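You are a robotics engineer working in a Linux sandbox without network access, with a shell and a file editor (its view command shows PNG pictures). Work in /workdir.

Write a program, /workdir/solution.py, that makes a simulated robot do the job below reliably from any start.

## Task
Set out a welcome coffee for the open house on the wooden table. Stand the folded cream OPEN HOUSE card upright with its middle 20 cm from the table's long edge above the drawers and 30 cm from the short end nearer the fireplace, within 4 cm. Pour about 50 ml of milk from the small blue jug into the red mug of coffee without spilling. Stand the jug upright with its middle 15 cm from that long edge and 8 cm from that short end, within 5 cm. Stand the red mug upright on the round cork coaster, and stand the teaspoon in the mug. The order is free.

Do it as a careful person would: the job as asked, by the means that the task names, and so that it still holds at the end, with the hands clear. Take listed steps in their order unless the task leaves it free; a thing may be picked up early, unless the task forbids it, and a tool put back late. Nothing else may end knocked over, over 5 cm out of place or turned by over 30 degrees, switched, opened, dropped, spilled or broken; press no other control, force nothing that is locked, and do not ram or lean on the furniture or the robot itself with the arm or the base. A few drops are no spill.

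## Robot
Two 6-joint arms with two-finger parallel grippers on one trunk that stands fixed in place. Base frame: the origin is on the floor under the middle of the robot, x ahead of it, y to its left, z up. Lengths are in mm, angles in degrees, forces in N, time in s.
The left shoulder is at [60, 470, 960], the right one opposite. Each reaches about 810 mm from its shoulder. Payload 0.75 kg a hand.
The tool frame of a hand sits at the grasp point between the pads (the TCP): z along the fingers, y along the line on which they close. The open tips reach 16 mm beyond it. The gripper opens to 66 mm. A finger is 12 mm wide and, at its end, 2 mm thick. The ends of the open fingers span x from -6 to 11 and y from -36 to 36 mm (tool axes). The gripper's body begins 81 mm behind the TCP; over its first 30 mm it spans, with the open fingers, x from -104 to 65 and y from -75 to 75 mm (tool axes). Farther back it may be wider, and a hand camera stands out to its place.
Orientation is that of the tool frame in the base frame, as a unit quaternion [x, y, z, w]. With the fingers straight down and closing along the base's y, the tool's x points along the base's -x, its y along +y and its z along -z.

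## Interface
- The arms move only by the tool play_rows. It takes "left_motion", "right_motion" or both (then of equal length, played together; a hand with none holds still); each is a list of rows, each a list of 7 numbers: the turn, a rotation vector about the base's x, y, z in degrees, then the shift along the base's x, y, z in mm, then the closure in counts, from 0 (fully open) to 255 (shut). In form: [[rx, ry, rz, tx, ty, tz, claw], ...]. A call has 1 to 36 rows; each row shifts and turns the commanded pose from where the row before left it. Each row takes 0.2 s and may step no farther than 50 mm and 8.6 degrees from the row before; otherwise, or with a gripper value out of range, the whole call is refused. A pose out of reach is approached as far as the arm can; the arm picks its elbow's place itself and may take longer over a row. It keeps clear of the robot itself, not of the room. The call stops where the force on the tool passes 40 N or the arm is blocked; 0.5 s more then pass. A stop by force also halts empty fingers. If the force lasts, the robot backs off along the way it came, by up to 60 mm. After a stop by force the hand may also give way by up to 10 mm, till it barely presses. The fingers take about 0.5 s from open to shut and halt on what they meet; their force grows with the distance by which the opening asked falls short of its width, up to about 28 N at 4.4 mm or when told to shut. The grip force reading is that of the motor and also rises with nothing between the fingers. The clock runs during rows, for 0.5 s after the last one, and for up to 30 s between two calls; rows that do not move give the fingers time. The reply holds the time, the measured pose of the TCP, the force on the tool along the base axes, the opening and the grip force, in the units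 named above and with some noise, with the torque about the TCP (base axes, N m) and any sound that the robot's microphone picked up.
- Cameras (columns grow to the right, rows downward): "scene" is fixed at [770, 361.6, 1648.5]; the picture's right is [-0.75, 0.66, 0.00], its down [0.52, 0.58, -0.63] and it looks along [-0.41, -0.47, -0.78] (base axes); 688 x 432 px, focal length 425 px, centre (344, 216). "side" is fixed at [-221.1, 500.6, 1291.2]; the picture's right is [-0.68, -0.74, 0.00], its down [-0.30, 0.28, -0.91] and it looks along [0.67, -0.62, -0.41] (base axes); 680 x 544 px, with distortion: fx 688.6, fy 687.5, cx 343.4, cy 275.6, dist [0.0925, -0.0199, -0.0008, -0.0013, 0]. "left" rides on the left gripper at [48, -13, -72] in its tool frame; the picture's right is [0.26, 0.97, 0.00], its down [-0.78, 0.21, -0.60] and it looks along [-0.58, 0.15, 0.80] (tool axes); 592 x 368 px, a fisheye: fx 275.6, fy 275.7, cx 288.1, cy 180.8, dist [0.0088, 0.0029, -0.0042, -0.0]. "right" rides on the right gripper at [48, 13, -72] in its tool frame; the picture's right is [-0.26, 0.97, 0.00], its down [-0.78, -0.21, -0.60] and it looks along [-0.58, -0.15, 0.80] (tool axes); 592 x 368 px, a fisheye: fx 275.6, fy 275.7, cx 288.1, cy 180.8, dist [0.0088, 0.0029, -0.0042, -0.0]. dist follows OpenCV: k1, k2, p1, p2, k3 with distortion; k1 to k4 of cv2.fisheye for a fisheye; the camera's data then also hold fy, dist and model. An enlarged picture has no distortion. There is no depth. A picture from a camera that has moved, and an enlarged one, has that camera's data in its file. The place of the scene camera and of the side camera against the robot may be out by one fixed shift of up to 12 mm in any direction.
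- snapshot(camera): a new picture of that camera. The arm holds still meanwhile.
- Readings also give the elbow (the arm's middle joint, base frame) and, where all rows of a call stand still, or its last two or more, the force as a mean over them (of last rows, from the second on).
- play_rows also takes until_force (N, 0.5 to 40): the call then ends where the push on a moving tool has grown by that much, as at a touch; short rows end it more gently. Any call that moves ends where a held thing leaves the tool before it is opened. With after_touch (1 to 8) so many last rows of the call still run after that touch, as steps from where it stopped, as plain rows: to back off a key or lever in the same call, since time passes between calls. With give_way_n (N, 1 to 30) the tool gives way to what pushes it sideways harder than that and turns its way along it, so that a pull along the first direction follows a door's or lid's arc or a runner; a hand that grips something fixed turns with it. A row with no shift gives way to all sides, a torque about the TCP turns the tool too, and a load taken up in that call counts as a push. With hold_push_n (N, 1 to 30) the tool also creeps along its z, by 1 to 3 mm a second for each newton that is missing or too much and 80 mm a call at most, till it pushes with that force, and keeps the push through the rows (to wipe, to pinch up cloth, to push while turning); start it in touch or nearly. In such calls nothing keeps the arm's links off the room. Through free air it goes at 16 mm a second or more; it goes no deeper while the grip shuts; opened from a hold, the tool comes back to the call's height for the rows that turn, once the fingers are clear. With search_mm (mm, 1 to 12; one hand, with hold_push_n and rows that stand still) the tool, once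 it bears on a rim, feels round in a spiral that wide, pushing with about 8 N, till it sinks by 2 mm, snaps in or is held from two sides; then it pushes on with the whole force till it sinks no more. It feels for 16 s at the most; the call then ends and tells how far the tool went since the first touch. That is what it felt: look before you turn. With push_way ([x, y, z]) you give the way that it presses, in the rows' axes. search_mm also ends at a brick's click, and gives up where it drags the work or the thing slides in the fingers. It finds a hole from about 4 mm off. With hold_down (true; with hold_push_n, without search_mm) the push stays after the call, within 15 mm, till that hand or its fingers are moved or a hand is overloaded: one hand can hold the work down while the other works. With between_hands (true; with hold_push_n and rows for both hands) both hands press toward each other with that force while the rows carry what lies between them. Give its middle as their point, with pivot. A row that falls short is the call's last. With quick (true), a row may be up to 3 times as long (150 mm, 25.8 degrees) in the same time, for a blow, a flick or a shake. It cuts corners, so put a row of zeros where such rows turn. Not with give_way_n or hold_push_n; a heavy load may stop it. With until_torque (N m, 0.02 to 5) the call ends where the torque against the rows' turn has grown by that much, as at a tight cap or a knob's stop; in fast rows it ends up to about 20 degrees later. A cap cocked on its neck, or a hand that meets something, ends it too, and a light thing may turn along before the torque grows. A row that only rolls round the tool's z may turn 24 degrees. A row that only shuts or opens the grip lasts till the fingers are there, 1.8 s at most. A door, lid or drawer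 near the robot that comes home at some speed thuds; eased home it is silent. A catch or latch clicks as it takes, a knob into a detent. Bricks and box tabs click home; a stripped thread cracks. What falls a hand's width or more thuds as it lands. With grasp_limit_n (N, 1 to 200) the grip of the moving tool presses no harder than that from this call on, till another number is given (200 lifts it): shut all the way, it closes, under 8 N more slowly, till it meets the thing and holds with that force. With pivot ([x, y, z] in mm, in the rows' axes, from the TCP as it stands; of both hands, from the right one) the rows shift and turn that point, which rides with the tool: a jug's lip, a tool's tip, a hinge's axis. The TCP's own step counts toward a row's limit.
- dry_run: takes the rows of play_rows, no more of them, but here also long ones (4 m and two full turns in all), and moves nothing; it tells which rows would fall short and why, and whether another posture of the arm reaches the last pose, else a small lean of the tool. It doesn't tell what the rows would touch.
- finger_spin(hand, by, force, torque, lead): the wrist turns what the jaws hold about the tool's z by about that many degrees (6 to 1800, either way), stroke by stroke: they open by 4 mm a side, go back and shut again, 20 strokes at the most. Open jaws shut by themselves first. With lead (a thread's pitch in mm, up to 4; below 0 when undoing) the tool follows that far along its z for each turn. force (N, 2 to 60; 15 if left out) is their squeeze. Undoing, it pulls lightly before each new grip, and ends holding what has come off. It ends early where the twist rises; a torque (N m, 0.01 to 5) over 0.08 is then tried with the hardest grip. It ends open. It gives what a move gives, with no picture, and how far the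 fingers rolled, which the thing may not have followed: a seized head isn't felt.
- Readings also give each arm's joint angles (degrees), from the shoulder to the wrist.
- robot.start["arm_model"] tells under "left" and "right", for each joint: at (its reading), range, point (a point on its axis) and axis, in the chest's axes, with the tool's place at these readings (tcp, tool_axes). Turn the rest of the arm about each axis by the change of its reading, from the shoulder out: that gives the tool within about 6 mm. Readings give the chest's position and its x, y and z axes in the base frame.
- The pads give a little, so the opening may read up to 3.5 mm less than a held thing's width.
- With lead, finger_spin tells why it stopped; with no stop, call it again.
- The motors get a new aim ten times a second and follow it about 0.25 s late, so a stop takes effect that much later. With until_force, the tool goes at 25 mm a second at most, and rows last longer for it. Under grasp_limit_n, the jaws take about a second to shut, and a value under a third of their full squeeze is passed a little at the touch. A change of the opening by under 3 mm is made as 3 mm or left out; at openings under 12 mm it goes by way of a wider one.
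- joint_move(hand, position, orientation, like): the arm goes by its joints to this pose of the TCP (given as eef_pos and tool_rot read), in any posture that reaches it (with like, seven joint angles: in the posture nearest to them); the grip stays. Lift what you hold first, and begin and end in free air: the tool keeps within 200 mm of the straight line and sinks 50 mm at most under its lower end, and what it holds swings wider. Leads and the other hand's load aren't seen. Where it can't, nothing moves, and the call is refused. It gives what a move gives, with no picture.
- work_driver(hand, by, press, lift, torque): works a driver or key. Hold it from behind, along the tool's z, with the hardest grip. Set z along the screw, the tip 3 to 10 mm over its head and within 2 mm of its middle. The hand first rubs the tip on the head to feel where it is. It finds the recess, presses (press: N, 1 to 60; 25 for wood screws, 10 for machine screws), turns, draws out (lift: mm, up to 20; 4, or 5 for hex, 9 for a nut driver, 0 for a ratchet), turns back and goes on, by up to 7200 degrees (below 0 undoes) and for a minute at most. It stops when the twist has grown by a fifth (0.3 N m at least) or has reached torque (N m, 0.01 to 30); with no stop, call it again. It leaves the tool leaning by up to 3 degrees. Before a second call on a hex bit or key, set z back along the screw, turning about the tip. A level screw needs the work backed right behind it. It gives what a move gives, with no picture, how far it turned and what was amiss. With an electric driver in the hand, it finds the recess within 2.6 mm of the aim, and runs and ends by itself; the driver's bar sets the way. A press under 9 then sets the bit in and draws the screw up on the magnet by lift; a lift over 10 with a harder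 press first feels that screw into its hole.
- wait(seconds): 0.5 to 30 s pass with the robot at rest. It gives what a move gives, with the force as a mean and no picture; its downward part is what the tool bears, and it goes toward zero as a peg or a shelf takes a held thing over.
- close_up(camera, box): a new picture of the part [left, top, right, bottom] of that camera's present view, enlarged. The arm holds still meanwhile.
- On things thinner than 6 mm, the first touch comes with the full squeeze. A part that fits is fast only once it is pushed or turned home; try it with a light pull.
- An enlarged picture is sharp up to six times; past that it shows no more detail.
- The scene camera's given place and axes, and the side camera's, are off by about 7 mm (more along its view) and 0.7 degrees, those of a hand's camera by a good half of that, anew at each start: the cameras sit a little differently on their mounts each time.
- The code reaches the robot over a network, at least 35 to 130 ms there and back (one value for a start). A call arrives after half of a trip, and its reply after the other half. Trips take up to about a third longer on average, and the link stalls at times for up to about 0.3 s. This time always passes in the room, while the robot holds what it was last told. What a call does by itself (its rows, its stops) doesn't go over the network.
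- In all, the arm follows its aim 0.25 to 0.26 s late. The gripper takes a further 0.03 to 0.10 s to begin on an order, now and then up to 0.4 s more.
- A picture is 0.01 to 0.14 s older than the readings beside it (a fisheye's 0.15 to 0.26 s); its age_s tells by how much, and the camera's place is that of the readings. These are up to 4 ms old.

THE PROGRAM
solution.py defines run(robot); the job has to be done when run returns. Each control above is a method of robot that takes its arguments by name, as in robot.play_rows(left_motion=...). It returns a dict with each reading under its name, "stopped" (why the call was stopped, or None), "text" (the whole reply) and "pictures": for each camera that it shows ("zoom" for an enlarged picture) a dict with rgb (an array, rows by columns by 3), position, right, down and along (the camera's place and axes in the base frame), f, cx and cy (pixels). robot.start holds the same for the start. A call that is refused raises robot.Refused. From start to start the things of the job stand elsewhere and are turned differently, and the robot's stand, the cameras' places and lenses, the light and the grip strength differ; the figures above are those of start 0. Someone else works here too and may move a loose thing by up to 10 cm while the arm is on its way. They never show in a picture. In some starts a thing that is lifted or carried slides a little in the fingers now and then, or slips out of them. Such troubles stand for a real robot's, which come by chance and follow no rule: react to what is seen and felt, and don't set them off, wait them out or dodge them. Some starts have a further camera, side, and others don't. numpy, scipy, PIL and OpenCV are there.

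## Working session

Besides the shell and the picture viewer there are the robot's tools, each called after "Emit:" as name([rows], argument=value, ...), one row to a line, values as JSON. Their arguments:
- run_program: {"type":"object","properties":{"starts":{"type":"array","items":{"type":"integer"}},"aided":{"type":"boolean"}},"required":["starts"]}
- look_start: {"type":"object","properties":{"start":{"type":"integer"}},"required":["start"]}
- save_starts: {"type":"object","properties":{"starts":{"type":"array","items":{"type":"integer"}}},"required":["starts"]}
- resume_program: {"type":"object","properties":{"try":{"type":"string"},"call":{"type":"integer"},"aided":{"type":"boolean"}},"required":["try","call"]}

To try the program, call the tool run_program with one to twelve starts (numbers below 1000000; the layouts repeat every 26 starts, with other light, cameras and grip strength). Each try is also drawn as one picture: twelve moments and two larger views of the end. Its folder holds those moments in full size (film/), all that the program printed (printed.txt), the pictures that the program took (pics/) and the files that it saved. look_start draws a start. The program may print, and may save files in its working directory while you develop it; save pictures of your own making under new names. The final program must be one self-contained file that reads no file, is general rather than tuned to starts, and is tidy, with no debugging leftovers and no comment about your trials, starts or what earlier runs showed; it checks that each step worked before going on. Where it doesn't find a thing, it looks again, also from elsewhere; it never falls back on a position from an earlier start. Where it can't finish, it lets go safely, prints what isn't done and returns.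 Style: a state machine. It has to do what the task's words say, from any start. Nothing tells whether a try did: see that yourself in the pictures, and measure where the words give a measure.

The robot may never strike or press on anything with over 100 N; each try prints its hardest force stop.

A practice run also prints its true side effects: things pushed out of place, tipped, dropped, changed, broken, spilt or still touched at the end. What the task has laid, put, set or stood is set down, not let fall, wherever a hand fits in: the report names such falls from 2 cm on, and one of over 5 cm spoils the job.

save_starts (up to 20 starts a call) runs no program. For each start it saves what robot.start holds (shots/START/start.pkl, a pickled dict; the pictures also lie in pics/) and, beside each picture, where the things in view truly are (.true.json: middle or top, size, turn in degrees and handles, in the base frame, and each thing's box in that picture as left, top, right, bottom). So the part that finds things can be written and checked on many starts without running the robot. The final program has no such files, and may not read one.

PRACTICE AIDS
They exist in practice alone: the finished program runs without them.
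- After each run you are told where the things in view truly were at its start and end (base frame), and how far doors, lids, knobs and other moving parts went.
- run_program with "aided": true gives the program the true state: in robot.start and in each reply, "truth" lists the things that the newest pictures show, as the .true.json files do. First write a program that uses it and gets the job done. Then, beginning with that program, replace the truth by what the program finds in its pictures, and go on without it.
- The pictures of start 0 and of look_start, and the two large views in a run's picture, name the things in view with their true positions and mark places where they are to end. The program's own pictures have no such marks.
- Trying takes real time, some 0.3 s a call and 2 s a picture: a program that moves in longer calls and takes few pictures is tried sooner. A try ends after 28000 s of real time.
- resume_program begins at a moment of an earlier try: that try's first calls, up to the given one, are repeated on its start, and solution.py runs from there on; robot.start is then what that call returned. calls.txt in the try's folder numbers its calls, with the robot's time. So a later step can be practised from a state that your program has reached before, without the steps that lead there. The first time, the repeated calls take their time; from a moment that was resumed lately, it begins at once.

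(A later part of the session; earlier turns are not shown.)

View /workdir/dev/m1.png

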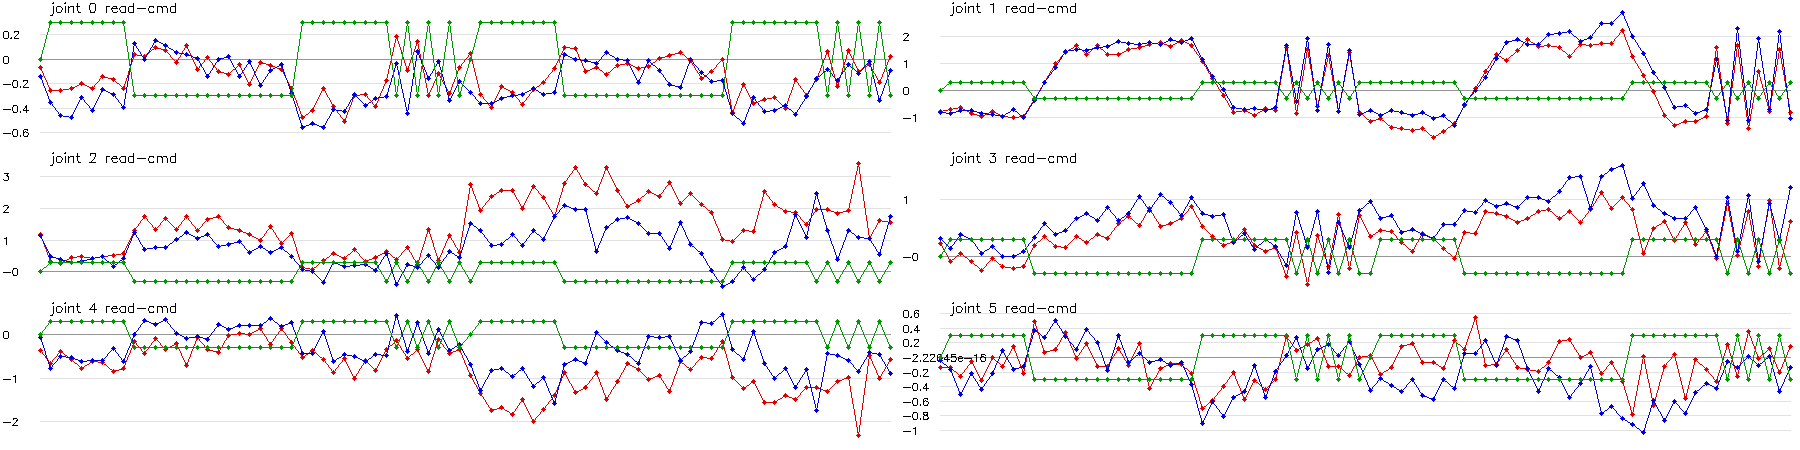

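```bash
cd /workdir; ls; wc -l src/* dev/*.py
```

```text
dev
pics
runs
shots
solution.py
src
start0
    9 src/00_head.py
  114 src/10_geometry.py
   12 src/15_dims.py
  190 src/20_shapes.py
  243 src/30_vision.py
  134 src/40_arm.py
  702 dev/_cat.py
   92 dev/base.py
    8 dev/data.py
   16 dev/e1.py
   30 dev/e2.py
   11 dev/e3.py
   50 dev/exp_common.py
   47 dev/fing.py
   61 dev/fit0.py
   25 dev/herr.py
   30 dev/herr2.py
   40 dev/lib.py
   13 dev/mont.py
   12 dev/plot.py
   53 dev/shape.py
   10 dev/summ.py
   14 dev/t1.py
   11 dev/t2.py
 1927 total
```

```bash
cd /workdir; cat src/00_head.py src/10_geometry.py src/15_dims.py src/20_shapes.py
```

```text
"""Set out a welcome coffee: card, mug on its coaster, milk, jug and teaspoon."""

import itertools
import math

import cv2
import numpy as np
from scipy.interpolate import CubicSpline

# ----------------------------------------------------------------------------
# Geometry. Millimetres and degrees; a pose is a 4 x 4 matrix.
# ----------------------------------------------------------------------------

UP = np.array([0.0, 0.0, 1.0])


def unit(v):
    v = np.asarray(v, float)
    return v / np.maximum(np.linalg.norm(v, axis=-1, keepdims=True), 1e-9)


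def length(v):
    return float(np.linalg.norm(v))


def rot(vector):
    return cv2.Rodrigues(np.radians(np.asarray(vector, float)))[0]


def rot_x(angle):
    c, s = math.cos(math.radians(angle)), math.sin(math.radians(angle))
    return np.array([[1, 0, 0], [0, c, -s], [0, s, c]])


def rot_y(angle):
    c, s = math.cos(math.radians(angle)), math.sin(math.radians(angle))
    return np.array([[c, 0, s], [0, 1, 0], [-s, 0, c]])


def rot_z(angle):
    c, s = math.cos(math.radians(angle)), math.sin(math.radians(angle))
    return np.array([[c, -s, 0], [s, c, 0], [0, 0, 1]])


def rotvec(R):
    return np.degrees(cv2.Rodrigues(np.ascontiguousarray(R, dtype=float))[0].ravel())


def pose(R=None, p=(0, 0, 0)):
    T = np.eye(4)
    if R is not None:
        T[:3, :3] = R
    T[:3, 3] = p
    return T


def inv(T):
    return pose(T[:3, :3].T, -T[:3, :3].T @ T[:3, 3])


def apply(T, points):
    return np.asarray(points, float) @ T[:3, :3].T + T[:3, 3]


def shifted(T, by):
    return pose(T[:3, :3], T[:3, 3] + by)


def twisted(T, twist):
    """The pose turned about its own origin by twist[:3], then shifted by twist[3:]."""
    return pose(rot(twist[:3]) @ T[:3, :3], T[:3, 3] + twist[3:])


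def twist_between(A, B):
    return np.r_[rotvec(B[:3, :3] @ A[:3, :3].T), B[:3, 3] - A[:3, 3]]


def blend(A, B, share):
    return twisted(A, share * twist_between(A, B))


def heading(angle):
    return rot_z(angle)[:, 0]


def bearing(v):
    return math.degrees(math.atan2(v[1], v[0]))


def wrap(angle):
    return (angle + 180) % 360 - 180


def lean(T):
    """How far the z axis of a pose is from upright."""
    return math.degrees(math.acos(np.clip(T[2, 2], -1, 1)))


def standing(xy, yaw, z):
    return pose(rot_z(yaw), [xy[0], xy[1], z])


def tool_axes(z, x_hint):
    z = unit(z)
    x = unit(x_hint - z * (z @ x_hint))
    return np.column_stack([x, np.cross(z, x), z])


def polyline(points, spacing):
    """Evenly spread points along a polyline."""
    points = np.asarray(points, float)
    run = np.r_[0, np.cumsum(np.linalg.norm(np.diff(points, axis=0), axis=1))]
    at = np.linspace(0, run[-1], max(2, int(run[-1] / spacing) + 1))
    return np.stack([np.interp(at, run, c) for c in points.T], -1)


def square_grid(radius, step):
    """Level offsets that fill a square."""
    ticks = np.arange(-round(radius / step), round(radius / step) + 1) * step
    x, y = np.meshgrid(ticks, ticks)
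    return np.stack([x.ravel(), y.ravel(), 0.0 * x.ravel()], -1)


SPOON_STATIONS = [(-22, 1, 13), (-19, 7, 13), (-12, 12, 13), (-2, 14.5, 12.5), (8, 13, 12), (16, 8.5, 12), (22, 3, 12),
                  (35, 2.3, 12), (60, 3.5, 9), (85, 5, 6), (110, 5.5, 3), (116, 4.5, 2.5), (118, 2, 2.5)]
JSP = [8.0, 82.0, 0.36]
JUG_PROFILE = [(0, 23), (0.3, 25.5), (1.5, 26.5), (10, 29), (20, 33.3), (30, 36.6), (38, 37.4), (46, 36.3), (56, 34.1), (66, 31.7),
               (76, 29.6), (84, 29.2), (92, 30.1), (98.5, 31), (99.7, 30.3), (100, 29)]
JUG_HANDLE = [(33, 29.8), (50.5, 32.6), (62, 42), (69.4, 56), (68.8, 74.7), (53.1, 86.6), (30, 83)]
JUG_TUBE = [4.1, 6.2]
MUG_PROFILE = [(0, 32), (0.5, 35), (2, 37), (5, 37.7), (20, 38.1), (50, 38.6), (93, 39.1), (94.6, 38.4), (95, 37)]
MUG_HANDLE = [(37, 22), (55, 25.6), (66, 38), (71.5, 52), (68.4, 67.2), (57, 78.8), (38, 76)]
MUG_TUBE = [4.5, 7.2]
MUG_RIM = 37.5
FINGER_SECTIONS = [(16, -1.7, 8.1, -0.3, 1.4), (-14, -11.9, 14.5, 2.4, 13), (-45, -22, 22, 3, 24), (-81, -16, 18, 3, 25)]
# ----------------------------------------------------------------------------
# Colours and shapes of the things. A shape has its origin on the table.
# ----------------------------------------------------------------------------

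TABLE_Z = 760.0


def tint(rgb, kind):
    """How much colours look like a material, from 0 to 1."""
    r, g, b = rgb[..., 0] + 10, rgb[..., 1] + 10, rgb[..., 2] + 10
    if kind == "blue":
        like = ((b - r) / (b + r) + 0.12) / 0.55
    elif kind == "red":
        like = ((r - g - np.abs(g - b)) / (r + g) - 0.07) / 0.3
    elif kind == "white":
        like = np.log(np.minimum(np.minimum(r, g), b) / 65) / 1.2
    elif kind == "dark":
        like = np.log(135 / np.maximum(np.maximum(r, g), b)) / 0.8
    else:
        warm, yellow = np.log(r / g), np.log(g / b)
        lit = np.clip((g - 35) / 45, 0, 1)
        if kind == "cork":
            like = np.clip((yellow - warm + 0.04) / 0.17, 0, 1) * np.clip((yellow - 0.1) / 0.15, 0, 1) * lit
        elif kind == "cream":
            off = 1.5 * np.maximum(warm - 0.09, 0) + 2 * np.maximum(-warm - 0.04, 0)
            like = (np.minimum(yellow - warm, 0.12) - off + 0.2) / 0.3 * lit
        else:
            like = (0.5 - warm - yellow) / 0.4
    return np.clip(like, 0, 1)


class Skin:
    """A smooth surface, given as a grid of points that closes round its second axis."""

    def __init__(self, grid, kind):
        self.kind = kind
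        self.points = grid
        self.normals = unit(np.cross(np.roll(grid, -1, 1) - np.roll(grid, 1, 1), np.gradient(grid, axis=0)))

    def outline(self, eye):
        p, n = self.points, self.normals
        facing = (n * (p - eye)).sum(-1)
        found = []
        for a, b in (((p, n, facing), [np.roll(x, -1, 1) for x in (p, n, facing)]),
                     ([x[:-1] for x in (p, n, facing)], [x[1:] for x in (p, n, facing)])):
            at = a[2] * b[2] < 0
            w = (a[2][at] / (a[2][at] - b[2][at]))[:, None]
            found.append([a[k][at] * (1 - w) + b[k][at] * w for k in (0, 1)])
        return np.vstack([f[0] for f in found]), unit(np.vstack([f[1] for f in found]))


class Edge:
    """The border of a flat patch of colour that is seen from the side `face`, or from both."""

    def __init__(self, corners, kind, face=None, spacing=4.0):
        self.kind, self.face = kind, face
        loop = np.vstack([corners, corners[:1]]).astype(float)
        line = polyline(loop, spacing)
        self.points = (line[1:] + line[:-1]) / 2
        self.along = unit(np.diff(line, axis=0))
        self.normal = unit(np.cross(loop[:-1], loop[1:]).sum(0))

    def outline(self, eye):
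        view = eye - self.points
        side = np.sign(view @ self.normal)
        keep = np.ones(len(view), bool) if self.face is None else view @ self.face > 0
        return self.points[keep], unit(np.cross(self.along, view) * side[:, None])[keep]


def circle(radius, z, count=72):
    a = np.linspace(0, 2 * np.pi, count, endpoint=False)
    return np.stack([radius * np.cos(a), radius * np.sin(a), z + 0 * a], -1)


def lathe(profile, bulge=None):
    profile = np.asarray(profile, float)
    rings = np.vstack([polyline(profile[k:k + 2], 3.0)[:-1] for k in range(len(profile) - 1)] + [profile[-1:]])
    a = np.linspace(-np.pi, np.pi, 72, endpoint=False)[None]
    z = rings[:, :1] + 0 * a
    r = rings[:, 1:] + (bulge(z, a) if bulge else 0)
    return np.stack([r * np.cos(a), r * np.sin(a), z], -1)


def level_gap(across, up):
    """Signed distance from a body, given how far outside it a point is sideways and in height."""
    return np.hypot(np.maximum(across, 0), np.maximum(up, 0)) + np.minimum(np.maximum(across, up), 0)


class Vessel:
    """A round body with a ring handle toward its x axis."""

    turns = 360

    def __init__(self, kind, profile, handle, thick, wide, bulge=None, rim=None):
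        self.kind, self.profile = kind, np.array(profile, float)
        self.height, self.radius = self.profile.max(0)
        self.middle = np.array([0, 0, self.height / 2])
        curve = CubicSpline(np.linspace(0, 1, len(handle)), handle)
        t, a = np.linspace(0, 1, 27), np.linspace(0, 2 * np.pi, 16, endpoint=False)[None]
        x, z = curve(t).T[:, :, None]
        dx, dz = unit(curve(t, 1)).T[:, :, None]
        tube = np.stack([x + thick * dz * np.cos(a), wide * np.sin(a) + 0 * x, z - thick * dx * np.cos(a)], -1)
        self.handle, self.tube = np.hstack([x, 0 * x, z])[::2], (thick + wide) / 2
        self.body = [Skin(lathe(profile, bulge), kind)]
        if rim:
            self.body.append(Edge(circle(rim, self.height), "white", UP, 3.0))
        self.parts = self.body + [Skin(tube, kind)]
        self.cloud = np.vstack([self.body[0].points[1::4, ::6].reshape(-1, 3), self.body[0].points[-2, ::6],
                                tube[::3, ::4].reshape(-1, 3)])

    def bulk(self, p):
        across = np.hypot(p[..., 0], p[..., 1]) - np.interp(p[..., 2], *self.profile[1:-1].T)
        return level_gap(across, np.maximum(-p[..., 2], p[..., 2] - self.height))

    def gap(self, p):
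        to_handle = np.sqrt(((p[..., None, :] - self.handle) ** 2).sum(-1).min(-1))
        return np.minimum(self.bulk(p), to_handle - self.tube)


class Disc:
    """The coaster."""

    kind, turns, radius, height = "cork", 0, 50.0, 6.0
    middle = np.array([0, 0, 6.0])

    def __init__(self):
        self.parts = self.body = [Skin(lathe([(0, 48), (0.5, 50), (5.3, 50), (6, 49)]), "cork")]

    def gap(self, p):
        return level_gap(np.hypot(p[..., 0], p[..., 1]) - self.radius, p[..., 2] - self.height)

    bulk = gap


class Tent:
    """The folded card, with its ridge along x."""

    kind, turns, radius, height = "cream", 180, 35.0, 55.0
    middle = np.array([0, 0, 28.0])
    half_length, half_base = 45.0, 23.0

    def __init__(self):
        x, h = self.half_length, self.height
        sides = [np.array([[-x, y, 0], [x, y, 0], [x, 0, h], [-x, 0, h]]) for y in (self.half_base, -self.half_base)]
        self.parts = self.body = [Edge(s, "cream", np.array([0, h * np.sign(s[0, 1]), self.half_base])) for s in sides]
        self.cloud = np.vstack([part.points[::3] for part in self.parts] + sides)

    def gap(self, p):
        slope = math.atan2(self.half_base, self.height)
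        across = np.abs(p[..., 1]) * math.cos(slope) + (p[..., 2] - self.height) * math.sin(slope)
        up = np.maximum(p[..., 2] - self.height, -p[..., 2])
        return level_gap(np.maximum(across, up), np.abs(p[..., 0]) - self.half_length)

    bulk = gap


class Spoon:
    """The teaspoon, with its origin under the bowl and its handle toward x."""

    kind, turns, radius, height = "steel", 360, 14.0, 14.0
    middle = np.array([0, 0, 10.0])
    # Along the spoon: x, half width, height of the edge.
    stations = np.array(SPOON_STATIONS)

    def __init__(self):
        self.parts = self.body = [Edge(np.vstack([self.stations * [1, -1, 1], self.stations[::-1]]), "steel", UP)]
        self.cloud = self.parts[0].points[::2]

    def spine(self, x):
        return np.array([x, 0, np.interp(x, self.stations[:, 0], self.stations[:, 2])])

    def gap(self, p):
        x, half, top = self.stations.T
        across = np.abs(p[..., 1]) - np.interp(p[..., 0], x, half)
        along = np.maximum(x[0] - p[..., 0], p[..., 0] - x[-1])
        return level_gap(np.maximum(across, along), p[..., 2] - np.interp(p[..., 0], x, top))

    def bulk(self, p):
        return np.full(p.shape[:-1], 99.0)


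def spout(z, angle):
    return JSP[0] * np.clip((z - JSP[1]) / (100 - JSP[1]), 0, 1) * np.exp(-((np.pi - np.abs(angle)) / JSP[2]) ** 2)


JUG = Vessel("blue", JUG_PROFILE, JUG_HANDLE, *JUG_TUBE, bulge=spout)
MUG = Vessel("red", MUG_PROFILE, MUG_HANDLE, *MUG_TUBE, rim=MUG_RIM)
SHAPES = {"jug": JUG, "mug": MUG, "coaster": Disc(), "card": Tent(), "spoon": Spoon()}
```

```bash
cd /workdir; cat src/30_vision.py src/40_arm.py
```

```text
# ----------------------------------------------------------------------------
# Vision: outlines of the shapes are laid over the pictures and fitted to edges.
# ----------------------------------------------------------------------------

class Placed:
    """A pose that is being estimated, with what was believed of it beforehand."""

    def __init__(self, T, spread):
        self.believe(T, spread)

    def believe(self, T, spread):
        """spread: six standard deviations (turn, shift), or their covariance."""
        spread = np.asarray(spread, float)
        self.T, self.prior = T.copy(), T.copy()
        self.weight = np.linalg.inv(spread if spread.ndim == 2 else np.diag(spread ** 2))

    @property
    def at(self):
        return self.T[:3, 3]


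FIXED = [1e-3] * 6
ON_TABLE = [0.05, 0.05, 20, 20, 20, 0.1]


class Thing(Placed):
    def __init__(self, shape, T, spread=ON_TABLE):
        super().__init__(T, spread)
        self.shape = shape

    @property
    def yaw(self):
        return bearing(self.T[:3, 0])

    def gap(self, points):
        return self.shape.gap(apply(inv(self.T), points))

    def outline(self, eye, parts=None, others=()):
        """Points and outward normals of the visible outline, by kind of colour."""
        local = apply(inv(self.T), eye)
        found = {}
        for part in parts or self.shape.parts:
            p, n = part.outline(local)
            depth = np.arange(-90, 91, 6.0) if isinstance(part, Skin) else np.arange(6, 91, 6.0)
            ray = (p + 1.5 * n)[:, None] + unit(local - p)[:, None] * depth[:, None]
            keep = self.shape.bulk(ray).min(1) > (0 if isinstance(part, Skin) else -2)
            p, n = apply(self.T, p[keep]), n[keep] @ self.T[:3, :3].T
            for other in others:
                ray = p[:, None] + unit(eye - p)[:, None] * np.arange(4, 300, 8.0)[:, None]
                keep = other.shape.bulk(apply(inv(other.T), ray)).min(1, initial=99) > 0.5
                p, n = p[keep], n[keep]
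            old = found.get(part.kind, (np.zeros((0, 3)),) * 2)
            found[part.kind] = np.vstack([old[0], p]), np.vstack([old[1], n])
        return found


def camera_pose(data):
    u, _, v = np.linalg.svd(np.column_stack([data["right"], data["down"], data["along"]]))
    return pose(u @ v, data["position"])


class Picture:
    """A picture, its lens and the estimated place of its camera."""

    def __init__(self, data, camera):
        self.camera = camera
        self.rgb = cv2.GaussianBlur(np.asarray(data["rgb"], np.float32), (0, 0), 0.6)
        self.focal = np.array([data["f"], data.get("fy", data["f"])], float)
        self.centre = np.array([data["cx"], data["cy"]], float)
        self.model, self.dist = data.get("model"), data.get("dist")
        self.free = np.zeros(self.rgb.shape[:2], np.float32)
        self.free[3:-3, 3:-3] = 1
        if self.model == "fisheye":
            v, u = np.indices(self.free.shape)
            self.free[np.hypot(u - self.centre[0], v - self.centre[1]) > 1.08 * self.focal[0]] = 0
        self.tints = {}

    def project(self, points):
        q = (np.asarray(points, float) - self.camera.at) @ self.camera.T[:3, :3]
        if self.model == "fisheye":
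            r = np.maximum(np.hypot(q[..., 0], q[..., 1]), 1e-9)
            angle = np.arctan2(r, q[..., 2])
            bent = angle * np.polyval([*self.dist[::-1], 1], np.minimum(angle, 1.3) ** 2)
            xy = q[..., :2] * (bent / r)[..., None]
        else:
            xy = np.clip(q[..., :2] / np.maximum(q[..., 2:], 1e-3), -20, 20)
            if self.model:
                k1, k2, p1, p2, k3 = self.dist
                x, y = xy[..., 0], xy[..., 1]
                r2 = np.minimum(x * x + y * y, 1.0)
                gain = np.polyval([k3, k2, k1, 1], r2)
                xy = np.stack([x * gain + 2 * p1 * x * y + p2 * (r2 + 2 * x * x),
                               y * gain + 2 * p2 * x * y + p1 * (r2 + 2 * y * y)], -1)
        return xy * self.focal + self.centre

    def pixel_size(self, points):
        return np.linalg.norm(np.asarray(points) - self.camera.at, axis=-1) / self.focal[0]

    def hide(self, clouds):
        """Leave out what lies behind these convex bodies."""
        for cloud in clouds:
            ahead = cloud[(cloud - self.camera.at) @ self.camera.T[:3, 2] > 10]
            if len(ahead) > 2:
                hull = cv2.convexHull(np.round(self.project(ahead)).astype(np.int32))
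                cv2.fillConvexPoly(self.free, hull, 0)
                cv2.polylines(self.free, [hull], True, 0, 5)

    def read(self, layer, pixels):
        """Values of a layer of the picture at an array of pixels."""
        flat = pixels.reshape(-1, 2).astype(np.float32)
        padded = np.zeros((len(flat) // 1024 + 1, 1024, 2), np.float32)
        padded.reshape(-1, 2)[:len(flat)] = flat
        values = cv2.remap(layer, padded, None, cv2.INTER_LINEAR)
        return values.reshape(-1, *layer.shape[2:])[:len(flat)].reshape(pixels.shape[:-1] + layer.shape[2:])

    def likeness(self, kind, points):
        """The tint at points of the room, and whether they are in view."""
        if kind not in self.tints:
            self.tints[kind] = cv2.GaussianBlur(tint(self.rgb, kind), (0, 0), 0.7)
        pixels = self.project(points)
        return self.read(self.tints[kind], pixels), self.read(self.free, pixels) > 0.99

    def edges(self, kind, points, normals, reach):
        """How far along its normal, within reach (mm), each outline point meets the edge of its colour."""
        size = self.pixel_size(points)
        step = np.maximum(size / 2, reach / 24)[:, None]
        ticks = np.arange(-32, 33)
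        pixels = self.project(points[:, None] + normals[:, None] * (step * ticks)[..., None])
        rgb, free = self.read(self.rgb, pixels), self.read(self.free, pixels) > 0.99
        like = tint(rgb, kind)
        offsets = step * ticks[4:-4]
        limit = np.maximum(reach, 2 * size)[:, None]
        drop = (like[:, :-8] - like[:, 8:]) * (free[:, :-8] & free[:, 8:] & (np.abs(offsets) <= limit))
        rows = np.arange(len(points))
        best = np.argmax(drop * (1 - 0.4 * (offsets / limit) ** 2), axis=1)
        contrast = np.linalg.norm(rgb[:, 2:-6] - rgb[:, 6:-2], axis=-1)
        contrast *= (np.abs(np.arange(57) - best[:, None]) <= 4)
        peak = np.maximum(contrast - 0.65 * contrast.max(1, keepdims=True), 0) + 1e-9
        return (peak * offsets).sum(1) / peak.sum(1), drop[rows, best] > 0.22, free[:, 28] & free[:, 36]


def thinned(points, normals, count):
    keep = np.linspace(0, len(points) - 1, min(count, len(points))).astype(int)
    return points[keep], normals[keep]


def agreement(picture, thing, shifts, parts=None, slack=2.2):
    """How well the outline parts the thing's colour from the ground, for each of many shifts."""
    total, count = np.zeros(len(shifts)), 0
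    for kind, (p, n) in thing.outline(picture.camera.at, parts).items():
        share = len(p)
        if share:
            p, n = thinned(p, n, 70)
            n = n * np.maximum(slack, 1.3 * picture.pixel_size(p))[:, None]
            inside, seen_in = picture.likeness(kind, shifts[:, None] + (p - n))
            outside, seen_out = picture.likeness(kind, shifts[:, None] + (p + n))
            total += share * ((inside - outside) * (seen_in & seen_out)).mean(1)
            count += share
    return total / max(count, 1)


def sweep(pictures, thing, radius, step=4.0, turn=180):
    """Slide and turn a thing to where its outline agrees best with the pictures."""
    shape, start = thing.shape, thing.T.copy()
    shifts = square_grid(radius, step)
    if isinstance(shape, (Vessel, Disc)):
        scores = sum(agreement(p, thing, shifts, shape.body, 0.7 * step) for p in pictures)
        start = shifted(start, shifts[scores.argmax()])
        shifts = square_grid(2, 2)
    span = min(turn, shape.turns / 2)
    best = -np.inf
    for angle in np.arange(-span, span + 1, 3 if isinstance(shape, Spoon) else 6):
        trial = Thing(shape, twisted(start, np.array([0, 0, angle, 0, 0, 0])))
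        scores = sum(agreement(p, trial, shifts) for p in pictures) / len(pictures)
        if scores.max() > best:
            best, thing.T = scores.max(), shifted(trial.T, shifts[scores.argmax()])
    return best


def search(pictures, shape, around, radius, tries=4):
    """The likeliest places of a shape on the table as (score, thing), best first."""
    step = 4.0
    spots = square_grid(radius, step) + [around[0], around[1], TABLE_Z]
    side = int(round(math.sqrt(len(spots))))
    blobs = np.zeros((side, side), np.float32)
    for picture in pictures:
        like, seen = picture.likeness(shape.kind, spots + shape.middle)
        like = (like * seen).reshape(side, side)
        sigma = 0.55 * shape.radius / step
        blobs += cv2.GaussianBlur(like, (0, 0), sigma) - cv2.GaussianBlur(like, (0, 0), 2.2 * sigma)
    peaks = np.flatnonzero((blobs == cv2.dilate(blobs, np.ones((9, 9)))) & (blobs > 0.03))
    found = []
    for k in peaks[np.argsort(-blobs.ravel()[peaks])][:tries]:
        thing = Thing(shape, pose(None, spots[k]))
        reach = {Vessel: 44, Disc: 20, Tent: 20, Spoon: 8}[type(shape)]
        score = sweep(pictures, thing, reach)
        thing.believe(thing.T, ON_TABLE)
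        found.append((score, thing))
    return sorted(found, key=lambda f: -f[0])


def adjust(pictures, things, reaches=(7, 5, 3.5, 2.5, 1.8, 1.5), others=()):
    """Fit the cameras and things together. Returns, by picture and thing, the shares of the outline
    that met an edge and that were in view."""
    blocks = list({id(b): b for b in [p.camera for p in pictures] + list(things)}.values())
    place = {id(b): slice(6 * k, 6 * k + 6) for k, b in enumerate(blocks)}
    shares = np.zeros((len(pictures), len(things), 2))
    for reach in reaches:
        rows, wants, sigmas, weights = [], [], [], []
        for (i, picture), (j, thing) in itertools.product(enumerate(pictures), enumerate(things)):
            blockers = [t for t in (*things, *others) if t is not thing and t.shape.height > 30]
            whole = sum(len(p) for p, _ in thing.outline(picture.camera.at).values())
            shares[i, j] = 0
            for kind, (p, n) in thing.outline(picture.camera.at, others=blockers).items():
                if not len(p):
                    continue
                offset, met, seen = picture.edges(kind, p, n, reach)
                sigma = np.hypot(0.5 * picture.pixel_size(p), 0.35)
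                shares[i, j] += np.array([(met & (np.abs(offset) < 2.5 * sigma)).sum(), seen.sum()]) / whole
                p, n = p[met], n[met]
                row = np.zeros((len(p), 6 * len(blocks)))
                for block, sign in ((thing, 1), (picture.camera, -1)):
                    row[:, place[id(block)]] = sign * np.hstack([np.radians(np.cross(p - block.at, n)), n])
                rows.append(row)
                wants.append(offset[met])
                sigmas.append(sigma[met])
                weights.append(np.full(len(p), min(1.0, 50 / whole)))
        if not rows:
            break
        A, want, sigma, weight = np.vstack(rows), *map(np.concatenate, (wants, sigmas, weights))
        H, g = np.zeros((A.shape[1],) * 2), np.zeros(A.shape[1])
        for block in blocks:
            at = place[id(block)]
            H[at, at], g[at] = block.weight, block.weight @ twist_between(block.T, block.prior)
        x = np.zeros(A.shape[1])
        for scale in (0.8 * reach, 0.5 * reach, 0.3 * reach, 0.25 * reach):
            w = weight / sigma ** 2 / (1 + ((A @ x - want) / np.maximum(scale, 1.3 * sigma)) ** 2) ** 2
            x = np.linalg.solve(H + A.T @ (A * w[:, None]), g + A.T @ (w * want))
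        for block in blocks:
            block.T = twisted(block.T, x[place[id(block)]])
    return shares


# ----------------------------------------------------------------------------
# The arm: kinematics and body.
# ----------------------------------------------------------------------------

FULL_OPENING = 66.0
FLANGE = np.array([[0, 0, 1], [0, 1, 0], [-1, 0, 0.0]])


def box_points(x, y, z, spacing=16.0):
    ticks = [np.linspace(a, b, int((b - a) / spacing) + 2) for a, b in (x, y, z)]
    grid = np.stack(np.meshgrid(*ticks, indexing="ij"), -1)
    on_face = np.ones(grid.shape[:3], bool)
    on_face[1:-1, 1:-1, 1:-1] = False
    return grid[on_face]


# A finger, from its tip back: z, least and greatest x, least and greatest distance from its pad.
FINGER = np.array(FINGER_SECTIONS, float)
PALM = [box_points((-28, 32), (-75, 75), (-111, -81)), box_points((36, 65), (-25, 25), (-92, -66)),
        box_points((-104, -30), (-25, 25), (-140, -85)), box_points((-35, 30), (-30, 30), (-235, -111), 25)]


def finger_corners(side, opening, sections=FINGER):
    return np.array([[[x0, y0, z], [x1, y0, z], [x1, y1, z], [x0, y1, z]]
                     for z, x0, x1, y0, y1 in sections]) * [1, side, 1] + [0, side * opening / 2, 0]


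def finger_points(opening):
    rails = [finger_corners(side, opening)[:, k] for side in (1, -1) for k in range(4)]
    return np.vstack([polyline(rail, 7.0) for rail in rails])


class FingerTips:
    """The ends of the two fingers, as the hand's own camera sees them."""

    kind, height = "dark", 0

    def __init__(self, opening):
        self.parts = [Wedge(finger_corners(side, opening, FINGER[:2]).reshape(-1, 3)) for side in (1, -1)]

    def bulk(self, p):
        return np.full(p.shape[:-1], 99.0)


class Wedge:
    """A convex body between four front and four back corners; its back has no outline."""

    kind = "dark"

    def __init__(self, corners):
        self.corners = corners

    def outline(self, eye):
        view = self.corners - eye
        flat = view @ tool_axes(view.mean(0), np.array([1.0, 0, 0]))
        hull = cv2.convexHull((flat[:, :2] / flat[:, 2:]).astype(np.float32), returnPoints=False).ravel()
        points, normals = [], []
        for a, b in zip(hull, np.roll(hull, -1)):
            if min(a, b) < 4:
                line = polyline(self.corners[[a, b]], 1.0)
                line = (line[1:] + line[:-1]) / 2
                n = unit(np.cross(view[a], view[b]))
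                points.append(line)
                normals.append(np.tile(-np.sign(n @ view.mean(0)) * n, (len(line), 1)))
        return np.vstack(points), np.vstack(normals)


class Kinematics:
    """A six-joint arm with a spherical wrist, measured from the robot's own model of itself."""

    JOINTS = [0, 1, 3, 4, 5, 6]

    def __init__(self, model, chest):
        at, axis, point = (np.array(model[k])[self.JOINTS] for k in ("at", "axis", "point"))
        self.low, self.high = np.array(model["range"])[self.JOINTS].T
        self.shoulder = np.round(chest) + point[1]
        self.upper, self.fore = length(point[2] - point[1]), length(point[4] - point[2])
        self.hand = length(model["tcp"] - point[4])
        self.crook = math.degrees(math.acos((point[2] - point[1])[2] / self.upper)) - at[1]
        if (point[2] - point[1])[:2] @ (point[4] - point[1])[:2] < 0:
            self.crook = -self.crook - 2 * at[1]
        mirror = np.sign(axis[0, 2])
        self.signs = np.array([mirror, 1, 1, mirror, 1, mirror])

    def chain(self, q):
        """The tool's pose, and a point on and the axis of each joint."""
        a = q * self.signs
        waist = rot_z(a[0])
        elbow = self.shoulder + waist @ rot_y(a[1] + self.crook)[:, 2] * self.upper
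        fore = waist @ rot_y(a[1] + a[2] - 90)
        wrist = elbow + fore[:, 0] * self.fore
        bent = fore @ rot_x(a[3]) @ rot_y(a[4])
        tool = pose(bent @ rot_x(a[5]) @ FLANGE, wrist + bent[:, 0] * self.hand)
        points = np.array([self.shoulder, self.shoulder, elbow, wrist, wrist, wrist])
        axes = np.array([UP, waist[:, 1], waist[:, 1], fore[:, 0], bent[:, 1], bent[:, 0]]) * self.signs[:, None]
        return tool, points, axes

    def tool(self, q):
        return self.chain(q)[0]

    def jacobian(self, q, point):
        """The twist about a point of the hand for one degree of each joint."""
        _, points, axes = self.chain(q)
        return np.vstack([axes.T, np.radians(np.cross(axes, point - points)).T])

    def solve(self, T, like=None, margin=4.0):
        """The joint angles for a tool pose that are nearest to `like`; None if it is out of reach."""
        R = T[:3, :3] @ FLANGE.T
        wrist = T[:3, 3] - self.hand * R[:, 0] - self.shoulder
        cosine = (wrist @ wrist - self.upper ** 2 - self.fore ** 2) / (2 * self.upper * self.fore)
        if abs(cosine) > math.cos(math.radians(3 * margin)):
            return None
        bend = math.acos(cosine)
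        raised = math.atan2(math.hypot(wrist[0], wrist[1]), wrist[2]) \
            - math.atan2(self.fore * math.sin(bend), self.upper + self.fore * cosine)
        arm = [bearing(wrist), math.degrees(raised) - self.crook, math.degrees(bend) + self.crook]
        M = (rot_z(arm[0]) @ rot_y(arm[1] + arm[2] - 90)).T @ R
        options = []
        for s in (1, -1):
            hand = [math.atan2(s * M[1, 0], -s * M[2, 0]), s * math.acos(min(1, max(-1, M[0, 0]))),
                    math.atan2(s * M[0, 1], s * M[0, 2])]
            options.append(np.r_[arm, np.degrees(hand)] * self.signs)
        q = options[0] if like is None else min(options, key=lambda o: np.abs(wrap(o - like)).sum())
        return q if (q > self.low + margin).all() and (q < self.high - margin).all() else None

    def bodies(self, q, opening):
        """The arm as convex clouds of points: the fingers first."""
        T, points, _ = self.chain(q)
        parts = [finger_corners(side, opening).reshape(-1, 3) for side in (1, -1)] + PALM
        cube = box_points(*[(-30, 30)] * 3, 99)
        links = [np.vstack([points[a] + cube, points[b] + cube]) for a, b in ((2, 3), (1, 2))]
        return [apply(T, part) for part in parts] + links
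```

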